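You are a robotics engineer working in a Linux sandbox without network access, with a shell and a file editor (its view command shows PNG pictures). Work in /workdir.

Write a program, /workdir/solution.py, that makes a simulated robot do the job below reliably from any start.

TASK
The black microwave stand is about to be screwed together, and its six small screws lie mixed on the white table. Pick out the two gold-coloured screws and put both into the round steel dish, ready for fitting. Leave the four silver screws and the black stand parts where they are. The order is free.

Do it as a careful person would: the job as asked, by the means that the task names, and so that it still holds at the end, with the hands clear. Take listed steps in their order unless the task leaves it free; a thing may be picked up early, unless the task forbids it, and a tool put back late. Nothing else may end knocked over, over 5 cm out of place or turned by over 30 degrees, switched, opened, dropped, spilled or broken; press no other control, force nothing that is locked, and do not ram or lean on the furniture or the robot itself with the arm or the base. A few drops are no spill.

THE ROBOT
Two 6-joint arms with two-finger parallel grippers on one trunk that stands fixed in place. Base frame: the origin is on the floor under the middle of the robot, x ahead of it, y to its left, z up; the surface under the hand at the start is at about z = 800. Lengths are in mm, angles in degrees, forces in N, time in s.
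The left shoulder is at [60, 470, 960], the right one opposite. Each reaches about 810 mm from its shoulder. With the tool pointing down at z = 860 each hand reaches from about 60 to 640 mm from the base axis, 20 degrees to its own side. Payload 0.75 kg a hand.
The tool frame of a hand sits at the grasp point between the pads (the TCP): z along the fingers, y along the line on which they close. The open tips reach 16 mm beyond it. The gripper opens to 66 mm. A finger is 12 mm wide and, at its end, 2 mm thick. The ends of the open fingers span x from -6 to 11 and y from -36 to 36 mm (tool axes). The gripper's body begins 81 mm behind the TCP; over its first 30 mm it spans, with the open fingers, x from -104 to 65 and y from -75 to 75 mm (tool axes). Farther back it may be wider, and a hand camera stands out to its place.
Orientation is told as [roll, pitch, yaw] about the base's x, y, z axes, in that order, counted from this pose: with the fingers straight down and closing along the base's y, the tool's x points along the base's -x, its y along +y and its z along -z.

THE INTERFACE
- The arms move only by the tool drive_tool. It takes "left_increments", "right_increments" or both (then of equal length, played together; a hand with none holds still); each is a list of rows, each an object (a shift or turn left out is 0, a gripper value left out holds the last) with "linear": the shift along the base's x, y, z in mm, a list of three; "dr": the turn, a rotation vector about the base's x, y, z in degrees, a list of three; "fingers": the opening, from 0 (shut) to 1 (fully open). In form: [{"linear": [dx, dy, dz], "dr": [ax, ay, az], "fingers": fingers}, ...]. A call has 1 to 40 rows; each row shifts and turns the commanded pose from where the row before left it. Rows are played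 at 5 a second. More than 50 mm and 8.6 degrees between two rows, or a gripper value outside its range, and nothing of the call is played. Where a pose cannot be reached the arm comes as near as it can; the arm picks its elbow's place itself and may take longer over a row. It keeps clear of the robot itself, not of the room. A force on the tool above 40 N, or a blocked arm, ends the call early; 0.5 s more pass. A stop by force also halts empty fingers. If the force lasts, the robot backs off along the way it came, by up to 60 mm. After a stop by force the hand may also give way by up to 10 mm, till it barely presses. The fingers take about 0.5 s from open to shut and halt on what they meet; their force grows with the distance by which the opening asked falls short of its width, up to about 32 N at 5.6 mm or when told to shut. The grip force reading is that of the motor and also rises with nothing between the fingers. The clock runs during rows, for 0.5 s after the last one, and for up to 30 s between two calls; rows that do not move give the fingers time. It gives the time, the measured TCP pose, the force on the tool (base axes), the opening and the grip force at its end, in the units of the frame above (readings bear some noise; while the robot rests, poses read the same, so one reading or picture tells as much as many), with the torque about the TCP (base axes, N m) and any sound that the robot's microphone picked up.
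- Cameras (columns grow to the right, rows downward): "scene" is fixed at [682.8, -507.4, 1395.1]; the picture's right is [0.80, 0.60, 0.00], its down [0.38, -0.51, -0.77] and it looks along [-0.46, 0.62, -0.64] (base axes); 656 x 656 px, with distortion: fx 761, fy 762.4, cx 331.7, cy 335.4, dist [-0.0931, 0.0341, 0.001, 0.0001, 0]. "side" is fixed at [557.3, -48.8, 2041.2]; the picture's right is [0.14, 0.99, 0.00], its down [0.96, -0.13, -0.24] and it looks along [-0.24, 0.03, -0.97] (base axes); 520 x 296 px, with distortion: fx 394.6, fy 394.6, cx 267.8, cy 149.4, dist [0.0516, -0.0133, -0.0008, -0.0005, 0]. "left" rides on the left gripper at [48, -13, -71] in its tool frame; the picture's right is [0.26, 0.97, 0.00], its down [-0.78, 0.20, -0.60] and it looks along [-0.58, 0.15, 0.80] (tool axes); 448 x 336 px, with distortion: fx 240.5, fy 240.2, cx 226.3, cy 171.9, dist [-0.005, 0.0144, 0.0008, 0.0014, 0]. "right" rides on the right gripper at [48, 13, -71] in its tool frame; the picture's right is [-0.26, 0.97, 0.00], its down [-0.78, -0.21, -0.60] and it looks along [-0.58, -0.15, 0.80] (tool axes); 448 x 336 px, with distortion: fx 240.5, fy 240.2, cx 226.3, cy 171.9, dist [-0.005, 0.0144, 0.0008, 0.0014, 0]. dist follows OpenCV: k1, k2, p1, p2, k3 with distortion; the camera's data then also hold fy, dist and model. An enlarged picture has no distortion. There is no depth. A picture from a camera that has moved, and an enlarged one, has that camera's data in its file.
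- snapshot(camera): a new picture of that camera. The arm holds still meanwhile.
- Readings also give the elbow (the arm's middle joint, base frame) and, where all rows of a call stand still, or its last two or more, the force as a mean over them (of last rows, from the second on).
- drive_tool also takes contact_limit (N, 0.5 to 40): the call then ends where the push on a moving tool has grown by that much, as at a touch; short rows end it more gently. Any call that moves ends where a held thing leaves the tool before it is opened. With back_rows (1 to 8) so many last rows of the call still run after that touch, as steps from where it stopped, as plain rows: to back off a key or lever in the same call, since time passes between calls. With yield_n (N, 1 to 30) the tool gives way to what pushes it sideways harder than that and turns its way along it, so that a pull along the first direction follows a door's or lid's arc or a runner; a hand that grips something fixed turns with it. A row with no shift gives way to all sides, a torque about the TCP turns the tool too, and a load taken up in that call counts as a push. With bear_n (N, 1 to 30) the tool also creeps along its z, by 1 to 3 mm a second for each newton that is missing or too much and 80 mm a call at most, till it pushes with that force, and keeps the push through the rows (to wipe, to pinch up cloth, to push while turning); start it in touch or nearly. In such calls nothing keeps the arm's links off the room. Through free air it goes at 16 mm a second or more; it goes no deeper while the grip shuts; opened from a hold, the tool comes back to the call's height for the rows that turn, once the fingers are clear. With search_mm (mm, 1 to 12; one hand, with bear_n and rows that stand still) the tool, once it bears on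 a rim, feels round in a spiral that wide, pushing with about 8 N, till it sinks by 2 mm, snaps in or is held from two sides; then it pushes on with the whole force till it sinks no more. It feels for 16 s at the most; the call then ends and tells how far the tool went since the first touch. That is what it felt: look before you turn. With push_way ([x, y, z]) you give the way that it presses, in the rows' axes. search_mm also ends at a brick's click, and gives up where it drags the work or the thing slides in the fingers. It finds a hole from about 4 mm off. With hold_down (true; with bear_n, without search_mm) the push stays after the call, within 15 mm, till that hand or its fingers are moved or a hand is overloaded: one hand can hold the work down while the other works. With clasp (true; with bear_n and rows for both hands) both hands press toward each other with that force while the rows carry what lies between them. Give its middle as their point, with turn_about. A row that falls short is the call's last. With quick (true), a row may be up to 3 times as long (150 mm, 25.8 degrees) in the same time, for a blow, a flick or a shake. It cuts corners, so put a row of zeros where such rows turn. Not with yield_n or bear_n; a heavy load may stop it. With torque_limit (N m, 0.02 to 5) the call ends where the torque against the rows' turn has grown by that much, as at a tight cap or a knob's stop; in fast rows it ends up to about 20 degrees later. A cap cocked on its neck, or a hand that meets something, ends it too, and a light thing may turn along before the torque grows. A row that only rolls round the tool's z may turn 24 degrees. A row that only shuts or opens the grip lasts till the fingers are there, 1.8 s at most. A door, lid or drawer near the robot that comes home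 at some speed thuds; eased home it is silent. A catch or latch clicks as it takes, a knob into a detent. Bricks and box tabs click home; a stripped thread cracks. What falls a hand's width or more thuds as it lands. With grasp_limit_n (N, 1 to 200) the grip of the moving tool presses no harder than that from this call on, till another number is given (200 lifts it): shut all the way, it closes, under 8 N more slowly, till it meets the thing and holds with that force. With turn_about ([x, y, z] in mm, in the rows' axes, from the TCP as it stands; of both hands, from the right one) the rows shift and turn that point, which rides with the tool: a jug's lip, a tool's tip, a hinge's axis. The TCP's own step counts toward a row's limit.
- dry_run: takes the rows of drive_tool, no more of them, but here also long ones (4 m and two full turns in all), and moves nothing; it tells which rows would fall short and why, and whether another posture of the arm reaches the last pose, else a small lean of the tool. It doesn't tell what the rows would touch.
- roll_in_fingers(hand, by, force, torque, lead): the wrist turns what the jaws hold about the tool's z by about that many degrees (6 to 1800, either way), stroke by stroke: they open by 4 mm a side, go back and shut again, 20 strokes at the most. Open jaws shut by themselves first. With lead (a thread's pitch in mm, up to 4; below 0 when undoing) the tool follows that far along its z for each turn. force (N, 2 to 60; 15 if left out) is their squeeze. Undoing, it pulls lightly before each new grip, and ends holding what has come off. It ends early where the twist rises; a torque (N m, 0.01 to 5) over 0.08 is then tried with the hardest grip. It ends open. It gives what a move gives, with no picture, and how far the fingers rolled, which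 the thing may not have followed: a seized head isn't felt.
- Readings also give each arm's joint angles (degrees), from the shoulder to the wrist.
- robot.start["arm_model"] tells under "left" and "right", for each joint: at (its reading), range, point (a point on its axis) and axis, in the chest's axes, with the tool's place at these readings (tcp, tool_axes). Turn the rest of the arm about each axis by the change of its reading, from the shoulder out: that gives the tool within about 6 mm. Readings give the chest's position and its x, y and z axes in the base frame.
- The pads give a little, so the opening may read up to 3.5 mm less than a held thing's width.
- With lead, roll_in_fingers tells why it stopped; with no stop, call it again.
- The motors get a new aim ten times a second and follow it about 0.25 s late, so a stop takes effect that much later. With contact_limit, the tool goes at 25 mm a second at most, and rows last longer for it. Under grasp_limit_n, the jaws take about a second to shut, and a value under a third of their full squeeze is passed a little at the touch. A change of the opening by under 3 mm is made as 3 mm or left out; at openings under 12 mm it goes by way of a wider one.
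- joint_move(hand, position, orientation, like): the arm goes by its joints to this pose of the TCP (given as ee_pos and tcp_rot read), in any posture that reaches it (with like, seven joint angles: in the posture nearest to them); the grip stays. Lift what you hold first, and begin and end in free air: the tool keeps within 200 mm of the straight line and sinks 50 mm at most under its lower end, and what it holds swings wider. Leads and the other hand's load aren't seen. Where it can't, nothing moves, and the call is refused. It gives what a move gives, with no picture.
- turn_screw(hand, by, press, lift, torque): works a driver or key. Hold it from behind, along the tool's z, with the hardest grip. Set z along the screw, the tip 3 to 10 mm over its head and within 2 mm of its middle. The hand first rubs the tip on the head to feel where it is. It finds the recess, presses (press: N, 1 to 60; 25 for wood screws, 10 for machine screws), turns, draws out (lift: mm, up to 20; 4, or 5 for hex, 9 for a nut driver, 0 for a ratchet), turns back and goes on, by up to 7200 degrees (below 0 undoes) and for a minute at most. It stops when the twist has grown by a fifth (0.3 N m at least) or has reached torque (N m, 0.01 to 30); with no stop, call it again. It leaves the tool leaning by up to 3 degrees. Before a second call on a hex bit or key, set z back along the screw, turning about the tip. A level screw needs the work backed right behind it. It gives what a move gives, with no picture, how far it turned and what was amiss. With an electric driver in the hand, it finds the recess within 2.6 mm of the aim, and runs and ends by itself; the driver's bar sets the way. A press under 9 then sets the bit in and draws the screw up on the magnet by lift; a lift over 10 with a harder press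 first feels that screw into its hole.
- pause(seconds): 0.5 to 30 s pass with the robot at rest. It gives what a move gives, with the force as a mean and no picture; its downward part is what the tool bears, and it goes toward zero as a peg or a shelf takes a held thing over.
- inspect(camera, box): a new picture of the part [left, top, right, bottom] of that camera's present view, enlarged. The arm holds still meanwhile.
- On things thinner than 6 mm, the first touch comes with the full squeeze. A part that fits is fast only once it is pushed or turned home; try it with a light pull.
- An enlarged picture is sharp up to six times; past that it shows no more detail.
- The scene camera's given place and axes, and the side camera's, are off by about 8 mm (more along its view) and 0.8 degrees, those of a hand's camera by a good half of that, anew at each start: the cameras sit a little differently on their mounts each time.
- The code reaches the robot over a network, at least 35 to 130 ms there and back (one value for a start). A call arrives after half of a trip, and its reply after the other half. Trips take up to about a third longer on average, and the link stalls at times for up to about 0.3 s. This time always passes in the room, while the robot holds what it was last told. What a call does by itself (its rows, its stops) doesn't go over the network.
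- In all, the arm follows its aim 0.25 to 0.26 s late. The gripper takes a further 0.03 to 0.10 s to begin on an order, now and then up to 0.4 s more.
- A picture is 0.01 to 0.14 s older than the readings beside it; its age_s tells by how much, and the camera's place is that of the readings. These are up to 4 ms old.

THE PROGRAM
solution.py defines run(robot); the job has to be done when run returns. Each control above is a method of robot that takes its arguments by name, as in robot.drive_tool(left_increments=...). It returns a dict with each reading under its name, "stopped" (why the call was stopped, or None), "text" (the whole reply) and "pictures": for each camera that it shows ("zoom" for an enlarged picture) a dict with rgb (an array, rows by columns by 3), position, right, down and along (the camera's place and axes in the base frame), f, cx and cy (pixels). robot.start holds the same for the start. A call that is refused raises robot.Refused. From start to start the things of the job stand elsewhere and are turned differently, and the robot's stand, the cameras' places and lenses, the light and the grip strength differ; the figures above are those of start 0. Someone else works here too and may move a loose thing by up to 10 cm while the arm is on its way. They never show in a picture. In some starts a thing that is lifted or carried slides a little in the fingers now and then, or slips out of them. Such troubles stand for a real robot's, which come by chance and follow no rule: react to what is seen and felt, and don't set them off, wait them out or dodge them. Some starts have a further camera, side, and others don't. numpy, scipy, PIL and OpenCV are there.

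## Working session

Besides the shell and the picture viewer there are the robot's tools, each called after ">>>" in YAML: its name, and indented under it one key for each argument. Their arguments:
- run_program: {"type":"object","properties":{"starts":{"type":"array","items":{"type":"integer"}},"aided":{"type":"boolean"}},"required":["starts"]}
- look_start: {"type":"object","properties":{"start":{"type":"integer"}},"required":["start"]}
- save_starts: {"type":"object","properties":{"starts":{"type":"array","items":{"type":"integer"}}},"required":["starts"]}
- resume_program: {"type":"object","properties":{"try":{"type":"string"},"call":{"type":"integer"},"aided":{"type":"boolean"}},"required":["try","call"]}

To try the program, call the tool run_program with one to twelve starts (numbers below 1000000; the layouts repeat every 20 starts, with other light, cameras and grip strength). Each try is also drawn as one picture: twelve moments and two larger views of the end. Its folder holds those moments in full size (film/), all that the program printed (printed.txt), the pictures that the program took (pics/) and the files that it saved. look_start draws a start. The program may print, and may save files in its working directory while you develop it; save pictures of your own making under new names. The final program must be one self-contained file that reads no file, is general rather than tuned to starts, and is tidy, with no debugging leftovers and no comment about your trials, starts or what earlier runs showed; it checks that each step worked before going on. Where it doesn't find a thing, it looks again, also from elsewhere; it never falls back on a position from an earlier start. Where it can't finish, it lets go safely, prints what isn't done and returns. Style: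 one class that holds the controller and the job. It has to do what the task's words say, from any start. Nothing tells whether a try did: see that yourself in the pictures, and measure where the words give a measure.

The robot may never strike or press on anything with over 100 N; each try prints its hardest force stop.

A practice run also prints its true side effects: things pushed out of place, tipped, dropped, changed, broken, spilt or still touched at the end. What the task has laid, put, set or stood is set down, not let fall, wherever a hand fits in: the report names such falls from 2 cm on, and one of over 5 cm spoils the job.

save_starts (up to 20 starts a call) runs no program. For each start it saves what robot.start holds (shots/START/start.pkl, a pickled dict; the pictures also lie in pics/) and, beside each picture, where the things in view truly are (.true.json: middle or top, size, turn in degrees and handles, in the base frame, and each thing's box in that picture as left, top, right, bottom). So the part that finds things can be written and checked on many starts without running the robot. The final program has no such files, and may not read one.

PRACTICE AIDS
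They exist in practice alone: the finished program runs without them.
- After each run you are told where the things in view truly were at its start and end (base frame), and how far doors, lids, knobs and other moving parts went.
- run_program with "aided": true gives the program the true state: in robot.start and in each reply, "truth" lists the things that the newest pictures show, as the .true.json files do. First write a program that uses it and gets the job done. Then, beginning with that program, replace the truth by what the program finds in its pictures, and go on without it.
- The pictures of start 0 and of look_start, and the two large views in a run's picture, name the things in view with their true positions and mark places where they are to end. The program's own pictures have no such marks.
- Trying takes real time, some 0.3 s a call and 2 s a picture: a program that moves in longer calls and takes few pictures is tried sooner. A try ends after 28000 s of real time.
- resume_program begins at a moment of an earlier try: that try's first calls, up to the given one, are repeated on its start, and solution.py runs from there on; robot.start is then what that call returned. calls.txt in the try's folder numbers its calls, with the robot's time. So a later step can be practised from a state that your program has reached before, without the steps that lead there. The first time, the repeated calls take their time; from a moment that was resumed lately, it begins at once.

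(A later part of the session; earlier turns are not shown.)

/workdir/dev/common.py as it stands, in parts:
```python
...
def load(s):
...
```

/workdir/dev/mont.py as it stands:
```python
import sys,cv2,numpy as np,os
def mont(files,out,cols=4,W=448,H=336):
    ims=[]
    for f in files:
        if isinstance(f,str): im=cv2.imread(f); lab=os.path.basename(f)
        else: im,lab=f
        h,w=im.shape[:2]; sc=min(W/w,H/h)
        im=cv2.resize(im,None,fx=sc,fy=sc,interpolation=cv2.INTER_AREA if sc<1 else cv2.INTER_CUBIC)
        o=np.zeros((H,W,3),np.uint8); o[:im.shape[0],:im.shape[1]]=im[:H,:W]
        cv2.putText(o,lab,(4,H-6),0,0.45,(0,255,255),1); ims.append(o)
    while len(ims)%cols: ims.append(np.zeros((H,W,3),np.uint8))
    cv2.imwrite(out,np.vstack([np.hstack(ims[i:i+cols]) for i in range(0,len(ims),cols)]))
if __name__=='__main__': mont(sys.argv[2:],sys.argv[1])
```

```bash
cd /workdir; sed -n 8,110p runs/005_start5/trace.txt | grep -v "PIC" | cut -c1-170
```

```text
  find_gold left [{middle=[478.6, 182.1] axis=[-0.91, 0.42] length=33.84 width=12.22 area=220.75 strength=0.17}]
  find_gold side [{middle=[454.1, -149.5] axis=[1.0, 0.02] length=10.55 width=6.59 area=59.25 strength=0.09}]
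< survey {middle=[425.5, -142.6] axis=[1.0, -0.05] length=34.63 width=11.69 area=234.50 strength=0.20}
> park [left]
  mv l t=2.5 aim[[350.0, 270.0, 1015.0], R[0.0, 0.0, 0.0]] lag[-0.1, -2.1, -4.4] z=1010.6 F[12.3, -10.2, 3.6] w=66.0 g=0.1 
> look_into_dish [right]
  mv r t=5.3 aim[[378.9, -20.1, 929.0], R[3.0, -2.0, -0.0]] lag[-1.9, -6.1, 0.8] z=929.8 F[-12.2, -17.2, -2.2] w=66.0 g=0.1 
  find_dish right {middle=[400.0, -12.0] score=0.52}
  find_gold right [{middle=[418.3, -135.0] axis=[-0.98, 0.19] length=15.00 width=5.69 area=72.25 strength=0.18}]
< look_into_dish []
> pick [right, {middle=[425.5, -142.6] axis=[1.0, -0.05] length=34.63 width=11.69 area=234.50 strength=0.20}]
  > straddle [right, {middle=[425.5, -142.6] axis=[1.0, -0.05] length=34.63 width=11.69 area=234.50 strength=0.20}, 24.00]
    mv r t=7.7 aim[[421.5, -142.3, 905.0], R[0.0, 0.0, -3.0]] lag[-5.3, -2.3, -14.2] z=890.8 F[11.1, 10.6, -1.8] w=24.1 g=0.1 
    cal [1.2, 2.8, 0.0]
    find_dish right None
    find_gold right [{middle=[443.1, -142.0] axis=[1.0, -0.07] length=39.72 width=10.32 area=236.25 strength=0.25}]
    mv r t=10.1 aim[[439.1, -141.7, 858.0], R[0.0, 0.0, -4.0]] lag[-5.0, -1.8, 2.8] z=860.8 F[-8.7, -7.5, 1.9] w=24.1 g=0.0 
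    cal [1.6, 1.8, 0.0]
    find_gold right [{middle=[441.7, -142.8] axis=[1.0, -0.07] length=39.30 width=10.54 area=238.00 strength=0.27}]
    mv r t=12.3 aim[[442.7, -140.8, 820.0], R[0.0, 0.0, -4.0]] lag[-3.8, -1.0, 5.6] z=825.6 F[1.1, 0.8, 5.5] w=24.1 g=0.0 
    cal [1.8, 2.0, 0.0]
    find_gold right [{middle=[441.1, -143.3] axis=[1.0, -0.08] length=41.27 width=12.04 area=270.25 strength=0.26}]
    > feel_table [right, [440.9, -141.9, 800.0], 24.00]
      mv r t=13.5 aim[[440.9, -141.9, 804.0], R[0.0, 0.0, -4.0]] lag[-3.1, -1.8, 5.5] z=809.5 F[2.3, 1.7, 5.6] w=24.1 g=0.0 
      mv r t=14.3 aim[[440.9, -141.9, 801.0], R[0.0, 0.0, -4.0]] lag[-3.4, -1.8, 4.1] z=805.1 F[-1.3, -0.9, 4.6] w=24.1 g=0.0 
      mv r t=15.1 aim[[440.9, -141.9, 798.0], R[0.0, 0.0, -4.0]] lag[-2.7, -1.3, 5.3] z=803.3 F[1.6, 1.6, 5.2] w=24.1 g=0.0 
      mv r t=15.9 aim[[440.9, -141.9, 795.0], R[0.0, 0.0, -4.0]] lag[-2.7, -1.4, 5.3] z=800.3 F[-2.5, -2.0, 6.9] w=23.8 g=0.2 
      mv r t=16.8 aim[[440.9, -141.9, 792.0], R[0.0, 0.0, -4.0]] lag[-2.6, -1.2, 8.1] z=800.1 F[6.0, 6.8, 12.8] w=23.4 g=0.2 
    < feel_table True
    cal [1.8, 2.0, 0.0]
    find_gold right [{middle=[442.3, -143.6] axis=[1.0, -0.09] length=43.94 width=13.58 area=318.50 strength=0.25}]
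  < straddle True
  mv r t=17.9 aim[[440.9, -141.9, 794.0], R[0.0, 0.0, -4.0]] lag[-2.7, 1.5, 6.1] z=800.1 F[11.4, 12.1, 9.2] w=13.9 g=1.8 
  mv r t=19.5 aim[[440.9, -141.9, 794.0], R[0.0, 0.0, -4.0]] lag[-3.1, 0.8, 6.1] z=800.1 F[-2.7, 0.1, 4.4] w=4.6 g=32.7 
  mv r t=21.6 aim[[440.9, -141.9, 875.9], R[0.0, 0.0, -4.0]] lag[-8.1, -4.8, -19.3] z=856.6 F[0.4, 0.3, -9.0] w=4.6 g=33.2 
  > gold_in_fingers [right]
  < gold_in_fingers True
< pick True
> deliver [right]
  > carry [right, [388.0, -32.8], R[0.0, 0.0, 0.0]]
    mv r t=24.3 aim[[388.0, -32.8, 865.9], R[0.0, 0.0, 0.0]] lag[-0.7, -4.3, 1.4] z=867.3 F[-9.3, -12.7, 0.8] w=4.6 g=33.1 
  < carry True
  find_dish right None
  mv r t=26.3 aim[[388.0, -32.8, 928.9], R[0.0, 0.0, 0.0]] lag[-2.2, -3.9, -12.3] z=916.6 F[-6.5, -8.5, -6.1] w=4.6 g=33.2 
  find_dish right {middle=[401.5, -10.5] score=0.38}
  > set_down [right, [389.5, -31.3, 813.9], R[0.0, 0.0, 0.0]]
    mv r t=29.6 aim[[389.5, -31.3, 825.9], R[0.0, 0.0, 0.0]] lag[-1.7, -2.4, 6.4] z=832.3 F[2.2, 3.1, 5.1] w=4.6 g=32.9 
    mv r t=30.4 aim[[389.5, -31.3, 822.9], R[0.0, 0.0, 0.0]] lag[-1.8, -2.5, 5.8] z=828.7 F[2.2, 2.1, 5.9] w=4.6 g=33.0 
    mv r t=31.2 aim[[389.5, -31.3, 819.9], R[0.0, 0.0, 0.0]] lag[-2.2, -2.7, 5.3] z=825.2 F[1.1, 0.8, 5.7] w=4.6 g=33.4 
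    mv r t=32.0 aim[[389.5, -31.3, 816.9], R[0.0, 0.0, 0.0]] lag[-2.2, -2.5, 5.4] z=822.3 F[1.5, 2.3, 5.5] w=4.6 g=33.1 
    mv r t=33.0 aim[[389.5, -31.3, 813.9], R[0.0, 0.0, 0.0]] lag[-1.9, -2.3, 5.7] z=819.6 F[2.2, 1.9, 4.7] w=4.6 g=33.3 
    mv r t=33.8 aim[[389.5, -31.3, 810.9], R[0.0, 0.0, 0.0]] lag[-2.3, -2.8, 6.1] z=817.0 F[2.7, 2.6, 5.8] w=4.6 g=33.4 
    mv r t=34.6 aim[[389.5, -31.3, 807.9], R[0.0, 0.0, 0.0]] lag[-2.3, -2.4, 6.4] z=814.3 F[2.1, 2.4, 7.4] w=4.6 g=32.9 
    mv r t=35.4 aim[[389.5, -31.3, 804.9], R[0.0, 0.0, 0.0]] lag[-2.2, -2.3, 9.2] z=814.1 F[-3.9, -4.3, 9.8] w=4.6 g=33.2 
  < set_down True
  > release [right]
    mv r t=36.2 aim[[389.5, -31.3, 810.9], R[0.0, 0.0, 0.0]] lag[-2.4, -2.5, 3.4] z=814.3 F[-10.6, -12.7, 1.2] w=4.6 g=32.7 
    mv r t=37.6 aim[[389.5, -31.3, 810.9], R[0.0, 0.0, 0.0]] lag[-2.2, -3.6, 3.7] z=814.6 F[-0.2, -1.6, 6.8] w=19.1 g=0.0 
    mv r t=39.4 aim[[389.5, -31.3, 875.9], R[0.0, 0.0, 0.0]] lag[-4.4, -6.9, -23.4] z=852.6 F[0.7, 0.9, -7.7] w=19.5 g=0.2 
    mv r t=40.5 aim[[389.5, -31.3, 885.3], R[0.0, 0.0, 0.0]] lag[-4.3, -6.4, -23.8] z=861.5 F[-0.1, 1.5, -8.0] w=19.5 g=0.0 
  > look_into_dish [right]
    mv r t=42.1 aim[[394.3, -20.2, 928.9], R[5.0, -4.0, -0.0]] lag[-2.8, -5.2, -23.0] z=906.0 F[1.6, 0.8, -7.5] w=65.7 g=0.1 
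    find_dish right {middle=[401.5, -10.5] score=0.50}
    find_gold right [{middle=[390.4, -31.9] axis=[1.0, -0.0] length=38.51 width=10.50 area=235.75 strength=0.26}]
  < look_into_dish [[-11.1, -21.4]]
> park [right]
  mv r t=45.3 aim[[350.0, -270.0, 1015.0], R[0.0, 0.0, 0.0]] lag[-0.7, 1.7, -3.3] z=1011.7 F[12.7, 9.8, 2.2] w=65.7 g=0.0 
> survey [[view:scene, view:side, view:left, view:right]]
  find_dish scene {middle=[382.0, -13.5] score=0.60}
  find_dish side {middle=[404.5, -19.5] score=0.46}
  find_dish left None
  find_dish right None
  find_gold scene [{middle=[367.9, -33.7] axis=[1.0, 0.02] length=37.55 width=10.54 area=238.25 strength=0.19}, {middle=[447.5, 178.9] axis=[-0.88, 0.48] length=38.31 wid
  find_gold side [{middle=[396.0, -40.6] axis=[1.0, 0.06] length=33.09 width=13.44 area=309.50 strength=0.10}]
  find_gold left [{middle=[481.5, 185.9] axis=[-0.91, 0.42] length=34.75 width=11.38 area=256.75 strength=0.17}]
  find_gold right []
< survey {middle=[447.5, 178.9] axis=[-0.88, 0.48] length=38.31 width=10.49 area=238.00 strength=0.20}
> park [right]
> look_into_dish [left]
  mv l t=49.2 aim[[373.0, -0.0, 929.0], R[-7.0, -4.0, 0.0]] lag[-1.9, 3.9, 0.6] z=929.6 F[-12.4, 19.1, -4.4] w=66.0 g=0.1 
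  find_dish left {middle=[410.5, -24.0] score=0.59}
  mv l t=50.8 aim[[396.4, -4.1, 929.0], R[-10.0, -7.0, 1.0]] lag[-4.1, 3.9, -0.0] z=929.0 F[-14.1, 18.1, -2.7] w=66.0 g=0.1 
  find_dish left {middle=[409.0, -25.5] score=0.53}
  find_gold left [{middle=[402.2, -45.6] axis=[1.0, 0.05] length=36.63 width=10.28 area=218.25 strength=0.24}, {middle=[452.6, 155.5] axis=[-0.88, 0.47] length=31.81 widt
< look_into_dish [[-6.8, -20.1]]
> pick [left, {middle=[447.5, 178.9] axis=[-0.88, 0.48] length=38.31 width=10.49 area=238.00 strength=0.20}]
  > straddle [left, {middle=[447.5, 178.9] axis=[-0.88, 0.48] length=38.31 width=10.49 area=238.00 strength=0.20}, 24.00]
    mv l t=53.4 aim[[451.0, 177.0, 905.0], R[0.0, 0.0, -29.0]] lag[-1.1, -1.4, -15.5] z=889.5 F[16.9, -13.8, -2.9] w=24.1 g=0.1 
```

>>> run_program:
  starts: [6,7,8,11,12,13,14,15,16,17,18,19]
  aided: true

```text
start 6: the program ran to its end; ended at 81 s after 78 calls; force stops 0; side effects: none; picture: runs/006_start6/film.png
truly, at the start (base frame, mm): screw middle [440.0, -200.0, 805.0], turned 90.0 degrees; steel parts dish middle [424.0, -76.0, 821.0], turned -155.0 degrees; screw middle [465.0, 119.0, 805.0], turned -116.0 degrees; screw middle [360.0, 80.0, 805.0], turned 90.0 degrees; screw middle [380.0, 180.0, 805.0], turned 90.0 degrees; screw middle [370.0, -260.0, 805.0], turned 90.0 degrees; screw middle [500.0, -280.0, 805.0], turned 90.0 degrees
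truly, at the end (base frame, mm): screw middle [416.0, -92.0, 819.0], turned 92.0 degrees; steel parts dish middle [423.0, -74.0, 821.0], turned -154.0 degrees; screw middle [411.0, -45.0, 819.0], turned -69.0 degrees; screw middle [370.0, -260.0, 805.0], turned 90.0 degrees; screw middle [380.0, 180.0, 805.0], turned 90.0 degrees; screw middle [500.0, -280.0, 805.0], turned 90.0 degrees; screw middle [360.0, 80.0, 805.0], turned 90.0 degrees; steel tray middle [544.0, 515.0, 811.0], turned 90.0 degrees
in dish 2 misses 0 pics 20 stops []

start 7: the program ran to its end; ended at 81 s after 77 calls; force stops 0; side effects: none; picture: runs/006_start7/film.png
truly, at the start (base frame, mm): screw middle [440.0, -200.0, 805.0], turned 90.0 degrees; steel parts dish middle [369.0, -59.0, 821.0], turned -76.0 degrees; screw middle [465.0, 119.0, 805.0], turned -116.0 degrees; screw middle [360.0, 80.0, 805.0], turned 90.0 degrees; screw middle [380.0, 180.0, 805.0], turned 90.0 degrees; screw middle [370.0, -260.0, 805.0], turned 90.0 degrees; screw middle [500.0, -280.0, 805.0], turned 90.0 degrees; leg frame middle [740.0, 24.0, 809.0], turned 90.0 degrees
truly, at the end (base frame, mm): screw middle [356.0, -74.0, 819.0], turned 102.0 degrees; steel parts dish middle [369.0, -56.0, 821.0], turned -76.0 degrees; screw middle [365.0, -33.0, 819.0], turned -91.0 degrees; screw middle [370.0, -260.0, 805.0], turned 90.0 degrees; screw middle [380.0, 180.0, 805.0], turned 90.0 degrees; screw middle [500.0, -280.0, 805.0], turned 90.0 degrees; screw middle [360.0, 80.0, 805.0], turned 90.0 degrees; steel tray middle [544.0, 515.0, 811.0], turned 90.0 degrees
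in dish 2 misses 0 pics 21 stops []

start 8: the program ran to its end; ended at 82 s after 75 calls; force stops 0; side effects: none; picture: runs/006_start8/film.png
truly, at the start (base frame, mm): screw middle [440.0, -150.0, 805.0], turned 90.0 degrees; steel parts dish middle [385.0, -31.0, 821.0], turned -68.0 degrees; screw middle [465.0, 169.0, 805.0], turned -116.0 degrees; screw middle [360.0, 130.0, 805.0], turned 90.0 degrees; screw middle [380.0, 230.0, 805.0], turned 90.0 degrees; screw middle [370.0, -210.0, 805.0], turned 90.0 degrees; screw middle [500.0, -230.0, 805.0], turned 90.0 degrees
truly, at the end (base frame, mm): screw middle [376.0, -51.0, 819.0], turned 92.0 degrees; steel parts dish middle [385.0, -31.0, 821.0], turned -68.0 degrees; screw middle [358.0, -11.0, 819.0], turned -86.0 degrees; screw middle [380.0, 230.0, 805.0], turned 90.0 degrees; screw middle [370.0, -210.0, 805.0], turned 90.0 degrees; screw middle [360.0, 130.0, 805.0], turned 90.0 degrees; screw middle [500.0, -230.0, 805.0], turned 90.0 degrees; steel tray middle [544.0, 565.0, 811.0], turned 90.0 degrees; spoilt card middle [670.0, -450.0, 801.0], its own corners [[694.0, -520.0, 800.0], [720.0, -396.0, 800.0], [646.0, -380.0, 800.0], [620.0, -504.0, 801.0]], 100% lying open
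in dish 2 misses 0 pics 21 stops []

start 11: the program ran to its end; ended at 83 s after 77 calls; force stops 0; side effects: none; picture: runs/006_start11/film.png
truly, at the start (base frame, mm): screw middle [490.0, -99.0, 805.0], turned 90.0 degrees; steel parts dish middle [429.0, 33.0, 821.0], turned -158.0 degrees; screw middle [515.0, 219.0, 805.0], turned -116.0 degrees; screw middle [420.0, -159.0, 805.0], turned 90.0 degrees; screw middle [410.0, 181.0, 805.0], turned 90.0 degrees; screw middle [429.0, 281.0, 805.0], turned 90.0 degrees; screw middle [550.0, -179.0, 805.0], turned 90.0 degrees
truly, at the end (base frame, mm): screw middle [420.0, 9.0, 819.0], turned 91.0 degrees; steel parts dish middle [429.0, 31.0, 821.0], turned -157.0 degrees; screw middle [405.0, 53.0, 819.0], turned -99.0 degrees; screw middle [429.0, 281.0, 805.0], turned 90.0 degrees; screw middle [410.0, 181.0, 805.0], turned 90.0 degrees; screw middle [420.0, -159.0, 805.0], turned 90.0 degrees; screw middle [550.0, -179.0, 805.0], turned 90.0 degrees
in dish 2 misses 0 pics 21 stops []

start 12: the program ran to its end; ended at 142 s after 131 calls; force stops 0; side effects: none; picture: runs/006_start12/film.png
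truly, at the start (base frame, mm): screw middle [440.0, -150.0, 805.0], turned 90.0 degrees; steel parts dish middle [433.0, -18.0, 821.0], turned -93.0 degrees; screw middle [465.0, 169.0, 805.0], turned -116.0 degrees; screw middle [380.0, 230.0, 805.0], turned 90.0 degrees; screw middle [360.0, 130.0, 805.0], turned 90.0 degrees; screw middle [370.0, -210.0, 805.0], turned 90.0 degrees; screw middle [500.0, -230.0, 805.0], turned 90.0 degrees; leg frame middle [740.0, 74.0, 809.0], turned 90.0 degrees
truly, at the end (base frame, mm): screw middle [417.0, -35.0, 819.0], turned 96.0 degrees; steel parts dish middle [432.0, -15.0, 821.0], turned -93.0 degrees; screw middle [427.0, -3.0, 819.0], turned 116.0 degrees; screw middle [380.0, 230.0, 805.0], turned 90.0 degrees; screw middle [370.0, -210.0, 805.0], turned 90.0 degrees; screw middle [360.0, 130.0, 805.0], turned 90.0 degrees; screw middle [500.0, -230.0, 805.0], turned 90.0 degrees; steel tray middle [544.0, 565.0, 811.0], turned 90.0 degrees; spoilt card middle [670.0, -450.0, 801.0], its own corners [[694.0, -520.0, 800.0], [720.0, -396.0, 800.0], [646.0, -380.0, 800.0], [620.0, -504.0, 801.0]], 100% lying open
in dish 2 misses 2 pics 46 stops []

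start 13: the program ran to its end; ended at 86 s after 78 calls; force stops 0; side effects: none; picture: runs/006_start13/film.png
truly, at the start (base frame, mm): screw middle [440.0, -150.0, 805.0], turned 90.0 degrees; steel parts dish middle [378.0, 15.0, 821.0], turned 17.0 degrees; screw middle [465.0, 169.0, 805.0], turned -116.0 degrees; screw middle [380.0, 230.0, 805.0], turned 90.0 degrees; screw middle [360.0, 130.0, 805.0], turned 90.0 degrees; screw middle [370.0, -210.0, 805.0], turned 90.0 degrees; screw middle [500.0, -230.0, 805.0], turned 90.0 degrees; leg frame middle [740.0, 74.0, 809.0], turned 90.0 degrees
truly, at the end (base frame, mm): screw middle [368.0, -14.0, 819.0], turned 97.0 degrees; steel parts dish middle [378.0, 14.0, 821.0], turned 17.0 degrees; screw middle [363.0, 45.0, 819.0], turned -13.0 degrees; screw middle [380.0, 230.0, 805.0], turned 90.0 degrees; screw middle [370.0, -210.0, 805.0], turned 90.0 degrees; screw middle [360.0, 130.0, 805.0], turned 90.0 degrees; screw middle [500.0, -230.0, 805.0], turned 90.0 degrees; steel tray middle [544.0, 565.0, 811.0], turned 90.0 degrees; spoilt card middle [670.0, -450.0, 801.0], its own corners [[694.0, -520.0, 800.0], [720.0, -396.0, 800.0], [646.0, -380.0, 800.0], [620.0, -504.0, 801.0]], 100% lying open
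in dish 2 misses 0 pics 21 stops []

start 14: the program ran to its end; ended at 91 s after 82 calls; force stops 0; side effects: none; picture: runs/006_start14/film.png
truly, at the start (base frame, mm): screw middle [440.0, -149.0, 805.0], turned 90.0 degrees; steel parts dish middle [361.0, 6.0, 821.0], turned -103.0 degrees; screw middle [465.0, 169.0, 805.0], turned -116.0 degrees; screw middle [370.0, -209.0, 805.0], turned 90.0 degrees; screw middle [360.0, 131.0, 805.0], turned 90.0 degrees; screw middle [380.0, 231.0, 805.0], turned 90.0 degrees; screw middle [500.0, -229.0, 805.0], turned 90.0 degrees
truly, at the end (base frame, mm): screw middle [348.0, -9.0, 819.0], turned 95.0 degrees; steel parts dish middle [361.0, 7.0, 821.0], turned -104.0 degrees; screw middle [347.0, 34.0, 819.0], turned -83.0 degrees; screw middle [370.0, -209.0, 805.0], turned 90.0 degrees; screw middle [380.0, 231.0, 805.0], turned 90.0 degrees; screw middle [360.0, 131.0, 805.0], turned 90.0 degrees; screw middle [500.0, -229.0, 805.0], turned 90.0 degrees; steel tray middle [544.0, 565.0, 811.0], turned 90.0 degrees; spoilt card middle [670.0, -450.0, 801.0], its own corners [[694.0, -520.0, 800.0], [721.0, -396.0, 800.0], [646.0, -380.0, 800.0], [620.0, -504.0, 801.0]], 100% lying open
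in dish 2 misses 0 pics 23 stops []

start 15: the program ran to its end; ended at 90 s after 83 calls; force stops 0; side effects: none; picture: runs/006_start15/film.png
truly, at the start (base frame, mm): screw middle [440.0, -100.0, 805.0], turned 90.0 degrees; steel parts dish middle [364.0, 46.0, 821.0], turned 16.0 degrees; screw middle [465.0, 219.0, 805.0], turned -116.0 degrees; screw middle [360.0, 180.0, 805.0], turned 90.0 degrees; screw middle [370.0, -160.0, 805.0], turned 90.0 degrees; screw middle [380.0, 280.0, 805.0], turned 90.0 degrees; screw middle [500.0, -180.0, 805.0], turned 90.0 degrees; leg frame middle [740.0, 124.0, 809.0], turned 90.0 degrees
truly, at the end (base frame, mm): screw middle [356.0, 23.0, 819.0], turned 95.0 degrees; steel parts dish middle [364.0, 41.0, 821.0], turned 18.0 degrees; screw middle [349.0, 70.0, 819.0], turned 68.0 degrees; screw middle [380.0, 280.0, 805.0], turned 90.0 degrees; screw middle [360.0, 180.0, 805.0], turned 90.0 degrees; screw middle [370.0, -160.0, 805.0], turned 90.0 degrees; screw middle [500.0, -180.0, 805.0], turned 90.0 degrees; spoilt card middle [670.0, -400.0, 801.0], its own corners [[694.0, -470.0, 800.0], [720.0, -346.0, 800.0], [646.0, -330.0, 800.0], [620.0, -454.0, 801.0]], 100% lying open
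in dish 2 misses 0 pics 26 stops []

start 16: the program ran to its end; ended at 80 s after 73 calls; force stops 0; side effects: none; picture: runs/006_start16/film.png
truly, at the start (base frame, mm): screw middle [440.0, -99.0, 805.0], turned 90.0 degrees; steel parts dish middle [418.0, 64.0, 821.0], turned 174.0 degrees; screw middle [465.0, 219.0, 805.0], turned -116.0 degrees; screw middle [370.0, -159.0, 805.0], turned 90.0 degrees; screw middle [360.0, 181.0, 805.0], turned 90.0 degrees; screw middle [379.0, 281.0, 805.0], turned 90.0 degrees; screw middle [500.0, -179.0, 805.0], turned 90.0 degrees
truly, at the end (base frame, mm): screw middle [405.0, 50.0, 819.0], turned 86.0 degrees; steel parts dish middle [418.0, 64.0, 821.0], turned 174.0 degrees; screw middle [418.0, 92.0, 819.0], turned -81.0 degrees; screw middle [379.0, 281.0, 805.0], turned 90.0 degrees; screw middle [360.0, 181.0, 805.0], turned 90.0 degrees; screw middle [370.0, -159.0, 805.0], turned 90.0 degrees; screw middle [500.0, -179.0, 805.0], turned 90.0 degrees; spoilt card middle [670.0, -400.0, 801.0], its own corners [[694.0, -470.0, 800.0], [720.0, -346.0, 800.0], [646.0, -330.0, 800.0], [620.0, -454.0, 801.0]], 100% lying open
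in dish 2 misses 0 pics 20 stops []

start 17: the program ran to its end; ended at 81 s after 73 calls; force stops 0; side effects: none; picture: runs/006_start17/film.png
truly, at the start (base frame, mm): screw middle [440.0, -200.0, 805.0], turned 90.0 degrees; steel parts dish middle [422.0, -62.0, 821.0], turned -35.0 degrees; screw middle [465.0, 119.0, 805.0], turned -116.0 degrees; screw middle [360.0, 80.0, 805.0], turned 90.0 degrees; screw middle [380.0, 180.0, 805.0], turned 90.0 degrees; screw middle [370.0, -260.0, 805.0], turned 90.0 degrees; screw middle [500.0, -280.0, 805.0], turned 90.0 degrees; leg frame middle [740.0, 24.0, 809.0], turned 90.0 degrees
truly, at the end (base frame, mm): screw middle [410.0, -78.0, 819.0], turned 93.0 degrees; steel parts dish middle [422.0, -62.0, 821.0], turned -35.0 degrees; screw middle [427.0, -56.0, 819.0], turned 121.0 degrees; screw middle [370.0, -260.0, 805.0], turned 90.0 degrees; screw middle [380.0, 180.0, 805.0], turned 90.0 degrees; screw middle [500.0, -280.0, 805.0], turned 90.0 degrees; screw middle [360.0, 80.0, 805.0], turned 90.0 degrees; steel tray middle [544.0, 515.0, 811.0], turned 90.0 degrees
in dish 2 misses 0 pics 21 stops []

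start 18: the program ran to its end; ended at 87 s after 80 calls; force stops 0; side effects: none; picture: runs/006_start18/film.png
truly, at the start (base frame, mm): screw middle [440.0, -150.0, 805.0], turned 90.0 degrees; steel parts dish middle [405.0, -4.0, 821.0], turned -117.0 degrees; screw middle [465.0, 169.0, 805.0], turned -116.0 degrees; screw middle [370.0, -210.0, 805.0], turned 90.0 degrees; screw middle [360.0, 130.0, 805.0], turned 90.0 degrees; screw middle [380.0, 230.0, 805.0], turned 90.0 degrees; screw middle [500.0, -230.0, 805.0], turned 90.0 degrees
truly, at the end (base frame, mm): screw middle [390.0, -25.0, 819.0], turned 94.0 degrees; steel parts dish middle [405.0, -4.0, 821.0], turned -117.0 degrees; screw middle [393.0, 21.0, 819.0], turned -89.0 degrees; screw middle [380.0, 230.0, 805.0], turned 90.0 degrees; screw middle [370.0, -210.0, 805.0], turned 90.0 degrees; screw middle [360.0, 130.0, 805.0], turned 90.0 degrees; screw middle [500.0, -230.0, 805.0], turned 90.0 degrees; steel tray middle [544.0, 565.0, 811.0], turned 90.0 degrees; spoilt card middle [670.0, -450.0, 801.0], its own corners [[694.0, -520.0, 800.0], [720.0, -396.0, 800.0], [646.0, -380.0, 800.0], [620.0, -504.0, 801.0]], 100% lying open
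in dish 2 misses 0 pics 23 stops []

start 19: the program ran to its end; ended at 85 s after 79 calls; force stops 0; side effects: none; picture: runs/006_start19/film.png
truly, at the start (base frame, mm): screw middle [490.0, -200.0, 805.0], turned 90.0 degrees; steel parts dish middle [426.0, -41.0, 821.0], turned 77.0 degrees; screw middle [515.0, 119.0, 805.0], turned -116.0 degrees; screw middle [420.0, -260.0, 805.0], turned 90.0 degrees; screw middle [410.0, 80.0, 805.0], turned 90.0 degrees; screw middle [430.0, 180.0, 805.0], turned 90.0 degrees; screw middle [550.0, -280.0, 805.0], turned 90.0 degrees
truly, at the end (base frame, mm): screw middle [409.0, -58.0, 819.0], turned 98.0 degrees; steel parts dish middle [426.0, -39.0, 821.0], turned 78.0 degrees; screw middle [424.0, -7.0, 819.0], turned 66.0 degrees; screw middle [420.0, -260.0, 805.0], turned 90.0 degrees; screw middle [430.0, 180.0, 805.0], turned 90.0 degrees; screw middle [410.0, 80.0, 805.0], turned 90.0 degrees; screw middle [550.0, -280.0, 805.0], turned 90.0 degrees; steel tray middle [594.0, 515.0, 811.0], turned 90.0 degrees
in dish 2 misses 0 pics 21 stops []
```

```bash
cd /workdir; cat > dev/pics.py <<'E'
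import sys,pickle; sys.path.insert(0,'/workdir/dev')
from mont import mont
f=[]
for a in sys.argv[1:]:
    run,sel=a.split(':'); log=pickle.load(open(f'/workdir/runs/{run}/log.pkl','rb'))
    for part in sel.split(','):
        lo,_,hi=part.partition('-')
        for i in range(int(lo),int(hi or lo)+1):
            if i<len(log): tag,c,p,r,t=log[i]; f.append((p['rgb'][:,:,::-1].copy(),f"{run.split('start')[1]} #{i} {tag.split('/')[-1]} {c}"))
mont(f,'/workdir/dev/a.png',min(6,len(f)),320,240)
E
cat > dev/held.py <<'E'
import sys,pickle,glob,numpy as np
from scipy.spatial.transform import Rotation as Rot
for f in sorted(glob.glob(f'/workdir/runs/{sys.argv[1]}*/log.pkl')):
    o=f.split('/')[3]
    for i,(tag,c,p,r,t) in enumerate(pickle.load(open(f,'rb'))):
        if c in('left','right') and (tag.endswith('gold_in_fingers') or tag=='deliver'):
            s=max([x for x in t if x['name']=='screw'],key=lambda x:x['centre'][2],default=None)
            if s: o+=f" | #{i}{c[0]} w{r[c+'_grip_width']} g{r[c+'_gripper_force']:.0f} tilt{s['tilt']}"
    print(o)
E
python3 dev/held.py 006; grep -n "pick \[left" runs/006_start12/trace.txt | head -1; awk '/> pick \[left/{n++} n==1' runs/006_start12/trace.txt | sed 's/crew\[[0-9]*, -[0-9, ]*\]//g' | head -36 | cut -c1-150
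```

```text
006_start11 | #5r w4.8 g22 tilt83 | #6r w4.8 g22 tilt82 | #17l w4.6 g22 tilt80 | #18l w4.6 g22 tilt86 | #19l w4.6 g22 tilt84
006_start12 | #5r w4.6 g33 tilt84 | #6r w4.6 g32 tilt82 | #37l w4.6 g33 tilt81 | #38l w4.6 g33 tilt85 | #39l w4.6 g34 tilt86 | #42r w65.9 g0 tilt86 | #43l w4.6 g33 tilt90 | #44l w4.6 g33 tilt89
006_start13 | #5r w4.3 g31 tilt84 | #6r w4.3 g32 tilt83 | #7r w4.3 g32 tilt83 | #18l w4.3 g32 tilt85 | #19l w4.3 g32 tilt88
006_start14 | #6l w4.5 g33 tilt79 | #7l w4.5 g32 tilt79 | #8l w4.5 g33 tilt78 | #19r w4.5 g33 tilt85 | #20r w4.5 g33 tilt83 | #21r w4.5 g33 tilt83
006_start15 | #5r w4.6 g20 tilt86 | #6r w4.6 g20 tilt86 | #7r w4.6 g20 tilt87 | #10l w66.0 g0 tilt87 | #11r w4.6 g20 tilt85 | #12r w4.6 g20 tilt87 | #23l w4.6 g20 tilt80 | #24l w4.6 g20 tilt85
006_start16 | #5r w4.6 g33 tilt87 | #6r w4.6 g33 tilt77 | #17l w4.6 g33 tilt80 | #18l w4.6 g33 tilt86
006_start17 | #5r w4.5 g30 tilt84 | #6r w4.5 g30 tilt82 | #17l w4.5 g30 tilt79 | #18l w4.5 g30 tilt93 | #19l w4.5 g30 tilt93
006_start18 | #5r w4.5 g32 tilt84 | #6r w4.5 g33 tilt82 | #7r w4.5 g33 tilt82 | #19l w4.5 g33 tilt84 | #20l w4.5 g32 tilt91 | #21l w4.5 g34 tilt91
006_start19 | #5r w4.5 g24 tilt84 | #6r w4.5 g25 tilt82 | #7r w4.5 g24 tilt83 | #18l w4.5 g24 tilt81 | #19l w4.5 g24 tilt84
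006_start6 | #5l w4.6 g33 tilt79 | #6l w4.6 g33 tilt91 | #17r w4.6 g33 tilt84 | #18r w4.6 g33 tilt82
006_start7 | #6r w4.5 g33 tilt84 | #7r w4.5 g33 tilt81 | #18l w4.5 g33 tilt79 | #19l w4.5 g33 tilt87
006_start8 | #5l w4.6 g20 tilt80 | #6l w4.7 g20 tilt83 | #7l w4.7 g19 tilt83 | #18r w4.7 g20 tilt84 | #19r w4.7 g20 tilt85
102:> pick [left, {middle=[468.5, 157.9] axis=[-0.88, 0.48] length=42.58 width=11.85 area=283.00 strength=0.23}]
> pick [left, {middle=[468.5, 157.9] axis=[-0.88, 0.48] length=42.58 width=11.85 area=283.00 strength=0.23}]
  > straddle [left, {middle=[468.5, 157.9] axis=[-0.88, 0.48] length=42.58 width=11.85 area=283.00 strength=0.23}, 24.00]
    mv l t=49.1 aim[[472.0, 156.0, 905.0], R[0.0, 0.0, -29.0]] lag[-2.9, -1.2, -16.7] z=888.3 F[19.5, -15.5, -2.2] w=24.3 g=0.1 
    PIC 13 left  dish[433, -18, 821] crew[465, 169, 805] crew[360, 130, 805] crew[380, 230, 805]  
    cal [0.0, 0.0, 0.0]
    find_dish left None
    find_gold left [{middle=[461.4, 180.6] axis=[-0.87, 0.49] length=37.64 width=12.78 area=239.50 strength=0.23}]
    mv l t=50.8 aim[[464.8, 178.6, 905.0], R[0.0, 0.0, -30.0]] lag[-4.2, 0.2, -15.6] z=889.4 F[20.9, -15.2, -0.8] w=24.3 g=0.0 
    PIC 14 left  dish[433, -18, 821] crew[465, 169, 805] crew[380, 230, 805] crew[360, 130, 805]  
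    cal [0.0, 0.0, 0.0]
    find_dish left None
    find_gold left [{middle=[461.0, 179.6] axis=[-0.88, 0.47] length=36.95 width=12.33 area=219.00 strength=0.24}]
    mv l t=53.4 aim[[464.5, 177.7, 858.0], R[0.0, 0.0, -28.0]] lag[-1.3, -0.1, 6.2] z=864.2 F[3.4, -2.8, 6.6] w=24.3 g=0.1 
    PIC 15 left  dish[433, -18, 821] crew[465, 169, 805] crew[380, 230, 805] crew[360, 130, 805]  
    cal [0.0, 0.0, 0.0]
    find_gold left [{middle=[459.9, 177.9] axis=[-0.87, 0.49] length=37.64 width=13.21 area=242.50 strength=0.23}]
    mv l t=55.6 aim[[464.6, 176.0, 820.0], R[0.0, 0.0, -29.0]] lag[-1.3, 1.6, 6.1] z=826.1 F[2.7, -0.3, 5.7] w=24.3 g=0.1 
    PIC 16 left  dish[433, -18, 821] crew[465, 169, 805] crew[380, 230, 805] crew[360, 130, 805]  
    cal [0.0, 0.0, 0.0]
    find_gold left [{middle=[459.4, 175.7] axis=[-0.86, 0.51] length=38.58 width=13.89 area=274.25 strength=0.25}]
    > feel_table [left, [464.1, 172.0, 800.0], 24.00]
      mv l t=56.7 aim[[464.1, 172.0, 804.0], R[0.0, 0.0, -29.0]] lag[-1.0, 1.4, 6.3] z=810.3 F[3.5, -1.9, 6.4] w=24.3 g=0.1 
      mv l t=57.5 aim[[464.1, 172.0, 801.0], R[0.0, 0.0, -29.0]] lag[-1.3, 0.8, 5.8] z=806.8 F[2.5, -0.8, 5.9] w=24.3 g=0.0 
      mv l t=58.4 aim[[464.1, 172.0, 798.0], R[0.0, 0.0, -29.0]] lag[-1.2, 0.9, 6.3] z=804.3 F[3.6, -2.1, 6.0] w=24.3 g=0.0 
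      mv l t=59.2 aim[[464.1, 172.0, 795.0], R[0.0, 0.0, -29.0]] lag[-1.0, 0.5, 6.3] z=801.3 F[4.6, -2.7, 6.6] w=24.3 g=0.0 
      mv l t=60.2 aim[[464.1, 172.0, 792.0], R[0.0, 0.0, -29.0]] lag[-0.9, 0.6, 8.3] z=800.3 F[6.9, -3.6, 10.3] w=24.3 g=0.1 
      mv l t=61.0 aim[[464.1, 172.0, 789.0], R[0.0, 0.0, -29.0]] lag[-0.8, 0.4, 11.2] z=800.2 F[7.2, -4.2, 16.5] w=24.3 g=0.4 
    < feel_table True
    PIC 17 left  dish[433, -18, 821] crew[465, 169, 805] crew[380, 230, 805] crew[360, 130, 805]  
    cal [0.0, 0.0, 0.0]
    find_gold left [{middle=[460.2, 174.5] axis=[-0.85, 0.52] length=39.70 width=14.67 area=300.25 strength=0.29}]
  < straddle True
  mv l t=62.2 aim[[464.1, 172.0, 791.0], R[0.0, 0.0, -29.0]] lag[1.1, 3.5, 8.8] z=799.8 F[-5.8, 6.8, 10.3] w=12.7 g=6.2 
  mv l t=63.6 aim[[464.1, 172.0, 791.0], R[0.0, 0.0, -29.0]] lag[1.2, 3.7, 8.8] z=799.8 F[3.3, 0.0, 11.0] w=11.9 g=33.2 
  > release [left]
    mv l t=64.4 aim[[464.1, 172.0, 797.0], R[0.0, 0.0, -29.0]] lag[1.1, 3.6, 2.9] z=799.9 F[-0.6, 2.6, 2.0] w=11.9 g=32.8 
```

```bash
cd /workdir; python3 dev/pics.py 006_start12:15-17,37,39,44 006_start17:16-20 006_start13:20 006_start15:6,7,22-25; for s in 13 17; do awk '/> deliver \[left/{n++} n==1' runs/006_start$s/trace.txt | grep -A16 "> set_down" | tail -9| cut -c1-150; done; grep -c "cal \[0.0, 0.0" runs/006*/trace.txt | tr '\n' ' '
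```

```text
    mv l t=76.5 aim[[362.5, 41.8, 805.1], R[0.0, 0.0, 0.0]] lag[-1.1, -0.0, 9.2] z=814.3 F[-0.5, -0.3, 14.3] w=4.3 g=32.3 
  < set_down True
  > release [left]
    mv l t=77.3 aim[[362.5, 41.8, 811.1], R[0.0, 0.0, 0.0]] lag[-1.1, -0.1, 3.3] z=814.4 F[-5.2, 6.2, 5.2] w=4.3 g=32.2 
    mv l t=79.6 aim[[362.5, 41.8, 811.1], R[0.0, 0.0, 0.0]] lag[-1.4, -0.5, 3.4] z=814.5 F[2.7, -3.7, 1.5] w=19.4 g=0.0 
    mv l t=81.4 aim[[362.5, 41.8, 876.1], R[0.0, 0.0, 0.0]] lag[-4.1, 4.3, -17.8] z=858.2 F[-1.8, 2.3, -6.3] w=19.4 g=0.0 
  > look_into_dish [left]
    mv l t=83.0 aim[[372.2, 24.3, 929.1], R[-2.0, -1.0, 0.0]] lag[-0.6, 2.4, -2.8] z=926.3 F[-10.5, 16.0, -4.8] w=65.9 g=0.0 
    PIC 20 left crew[368, -14, 819] dish[378, 14, 821] crew[363, 45, 819] crew[360, 130, 805] crew[370, -210, 805] crew[380, 230, 805] crew[500, -230,
    mv l t=74.6 aim[[430.2, -50.3, 824.3], R[-15.0, -10.0, 1.0]] lag[-1.5, 2.6, 1.6] z=825.8 F[-8.0, 13.1, -0.6] w=19.5 g=0.1 
    mv l t=76.2 aim[[420.2, -36.3, 877.3], R[-15.0, -10.0, 1.0]] lag[-1.1, 2.6, -19.1] z=858.1 F[15.9, -21.0, -3.2] w=19.5 g=0.0 
  > look_into_dish [left]
    mv l t=77.7 aim[[403.2, -42.5, 930.3], R[-15.0, -10.0, 1.0]] lag[-1.4, 3.8, -22.9] z=907.3 F[-1.2, 2.4, -9.2] w=65.9 g=0.0 
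    PIC 20 left crew[410, -78, 819] dish[422, -62, 821] crew[427, -56, 819] crew[360, 80, 805] crew[370, -260, 805] crew[380, 180, 805] crew[500, -280
    find_dish left {middle=[425.5, -70.5] score=0.41}
    find_gold left [{middle=[411.6, -84.9] axis=[1.0, -0.05] length=41.71 width=12.94 area=301.50 strength=0.21}, {middle=[428.0, -62.3] axis=[-0.92, 
  < look_into_dish [[-13.9, -14.4], [2.5, 8.2]]
> park [left]
runs/006_start11/trace.txt:2 runs/006_start12/trace.txt:11 runs/006_start13/trace.txt:4 runs/006_start14/trace.txt:2 runs/006_start15/trace.txt:1 runs/006_start16/trace.txt:2 runs/006_start17/trace.txt:1 runs/006_start18/trace.txt:2 runs/006_start19/trace.txt:2 runs/006_start6/trace.txt:2 runs/006_start7/trace.txt:2 runs/006_start8/trace.txt:1 
```

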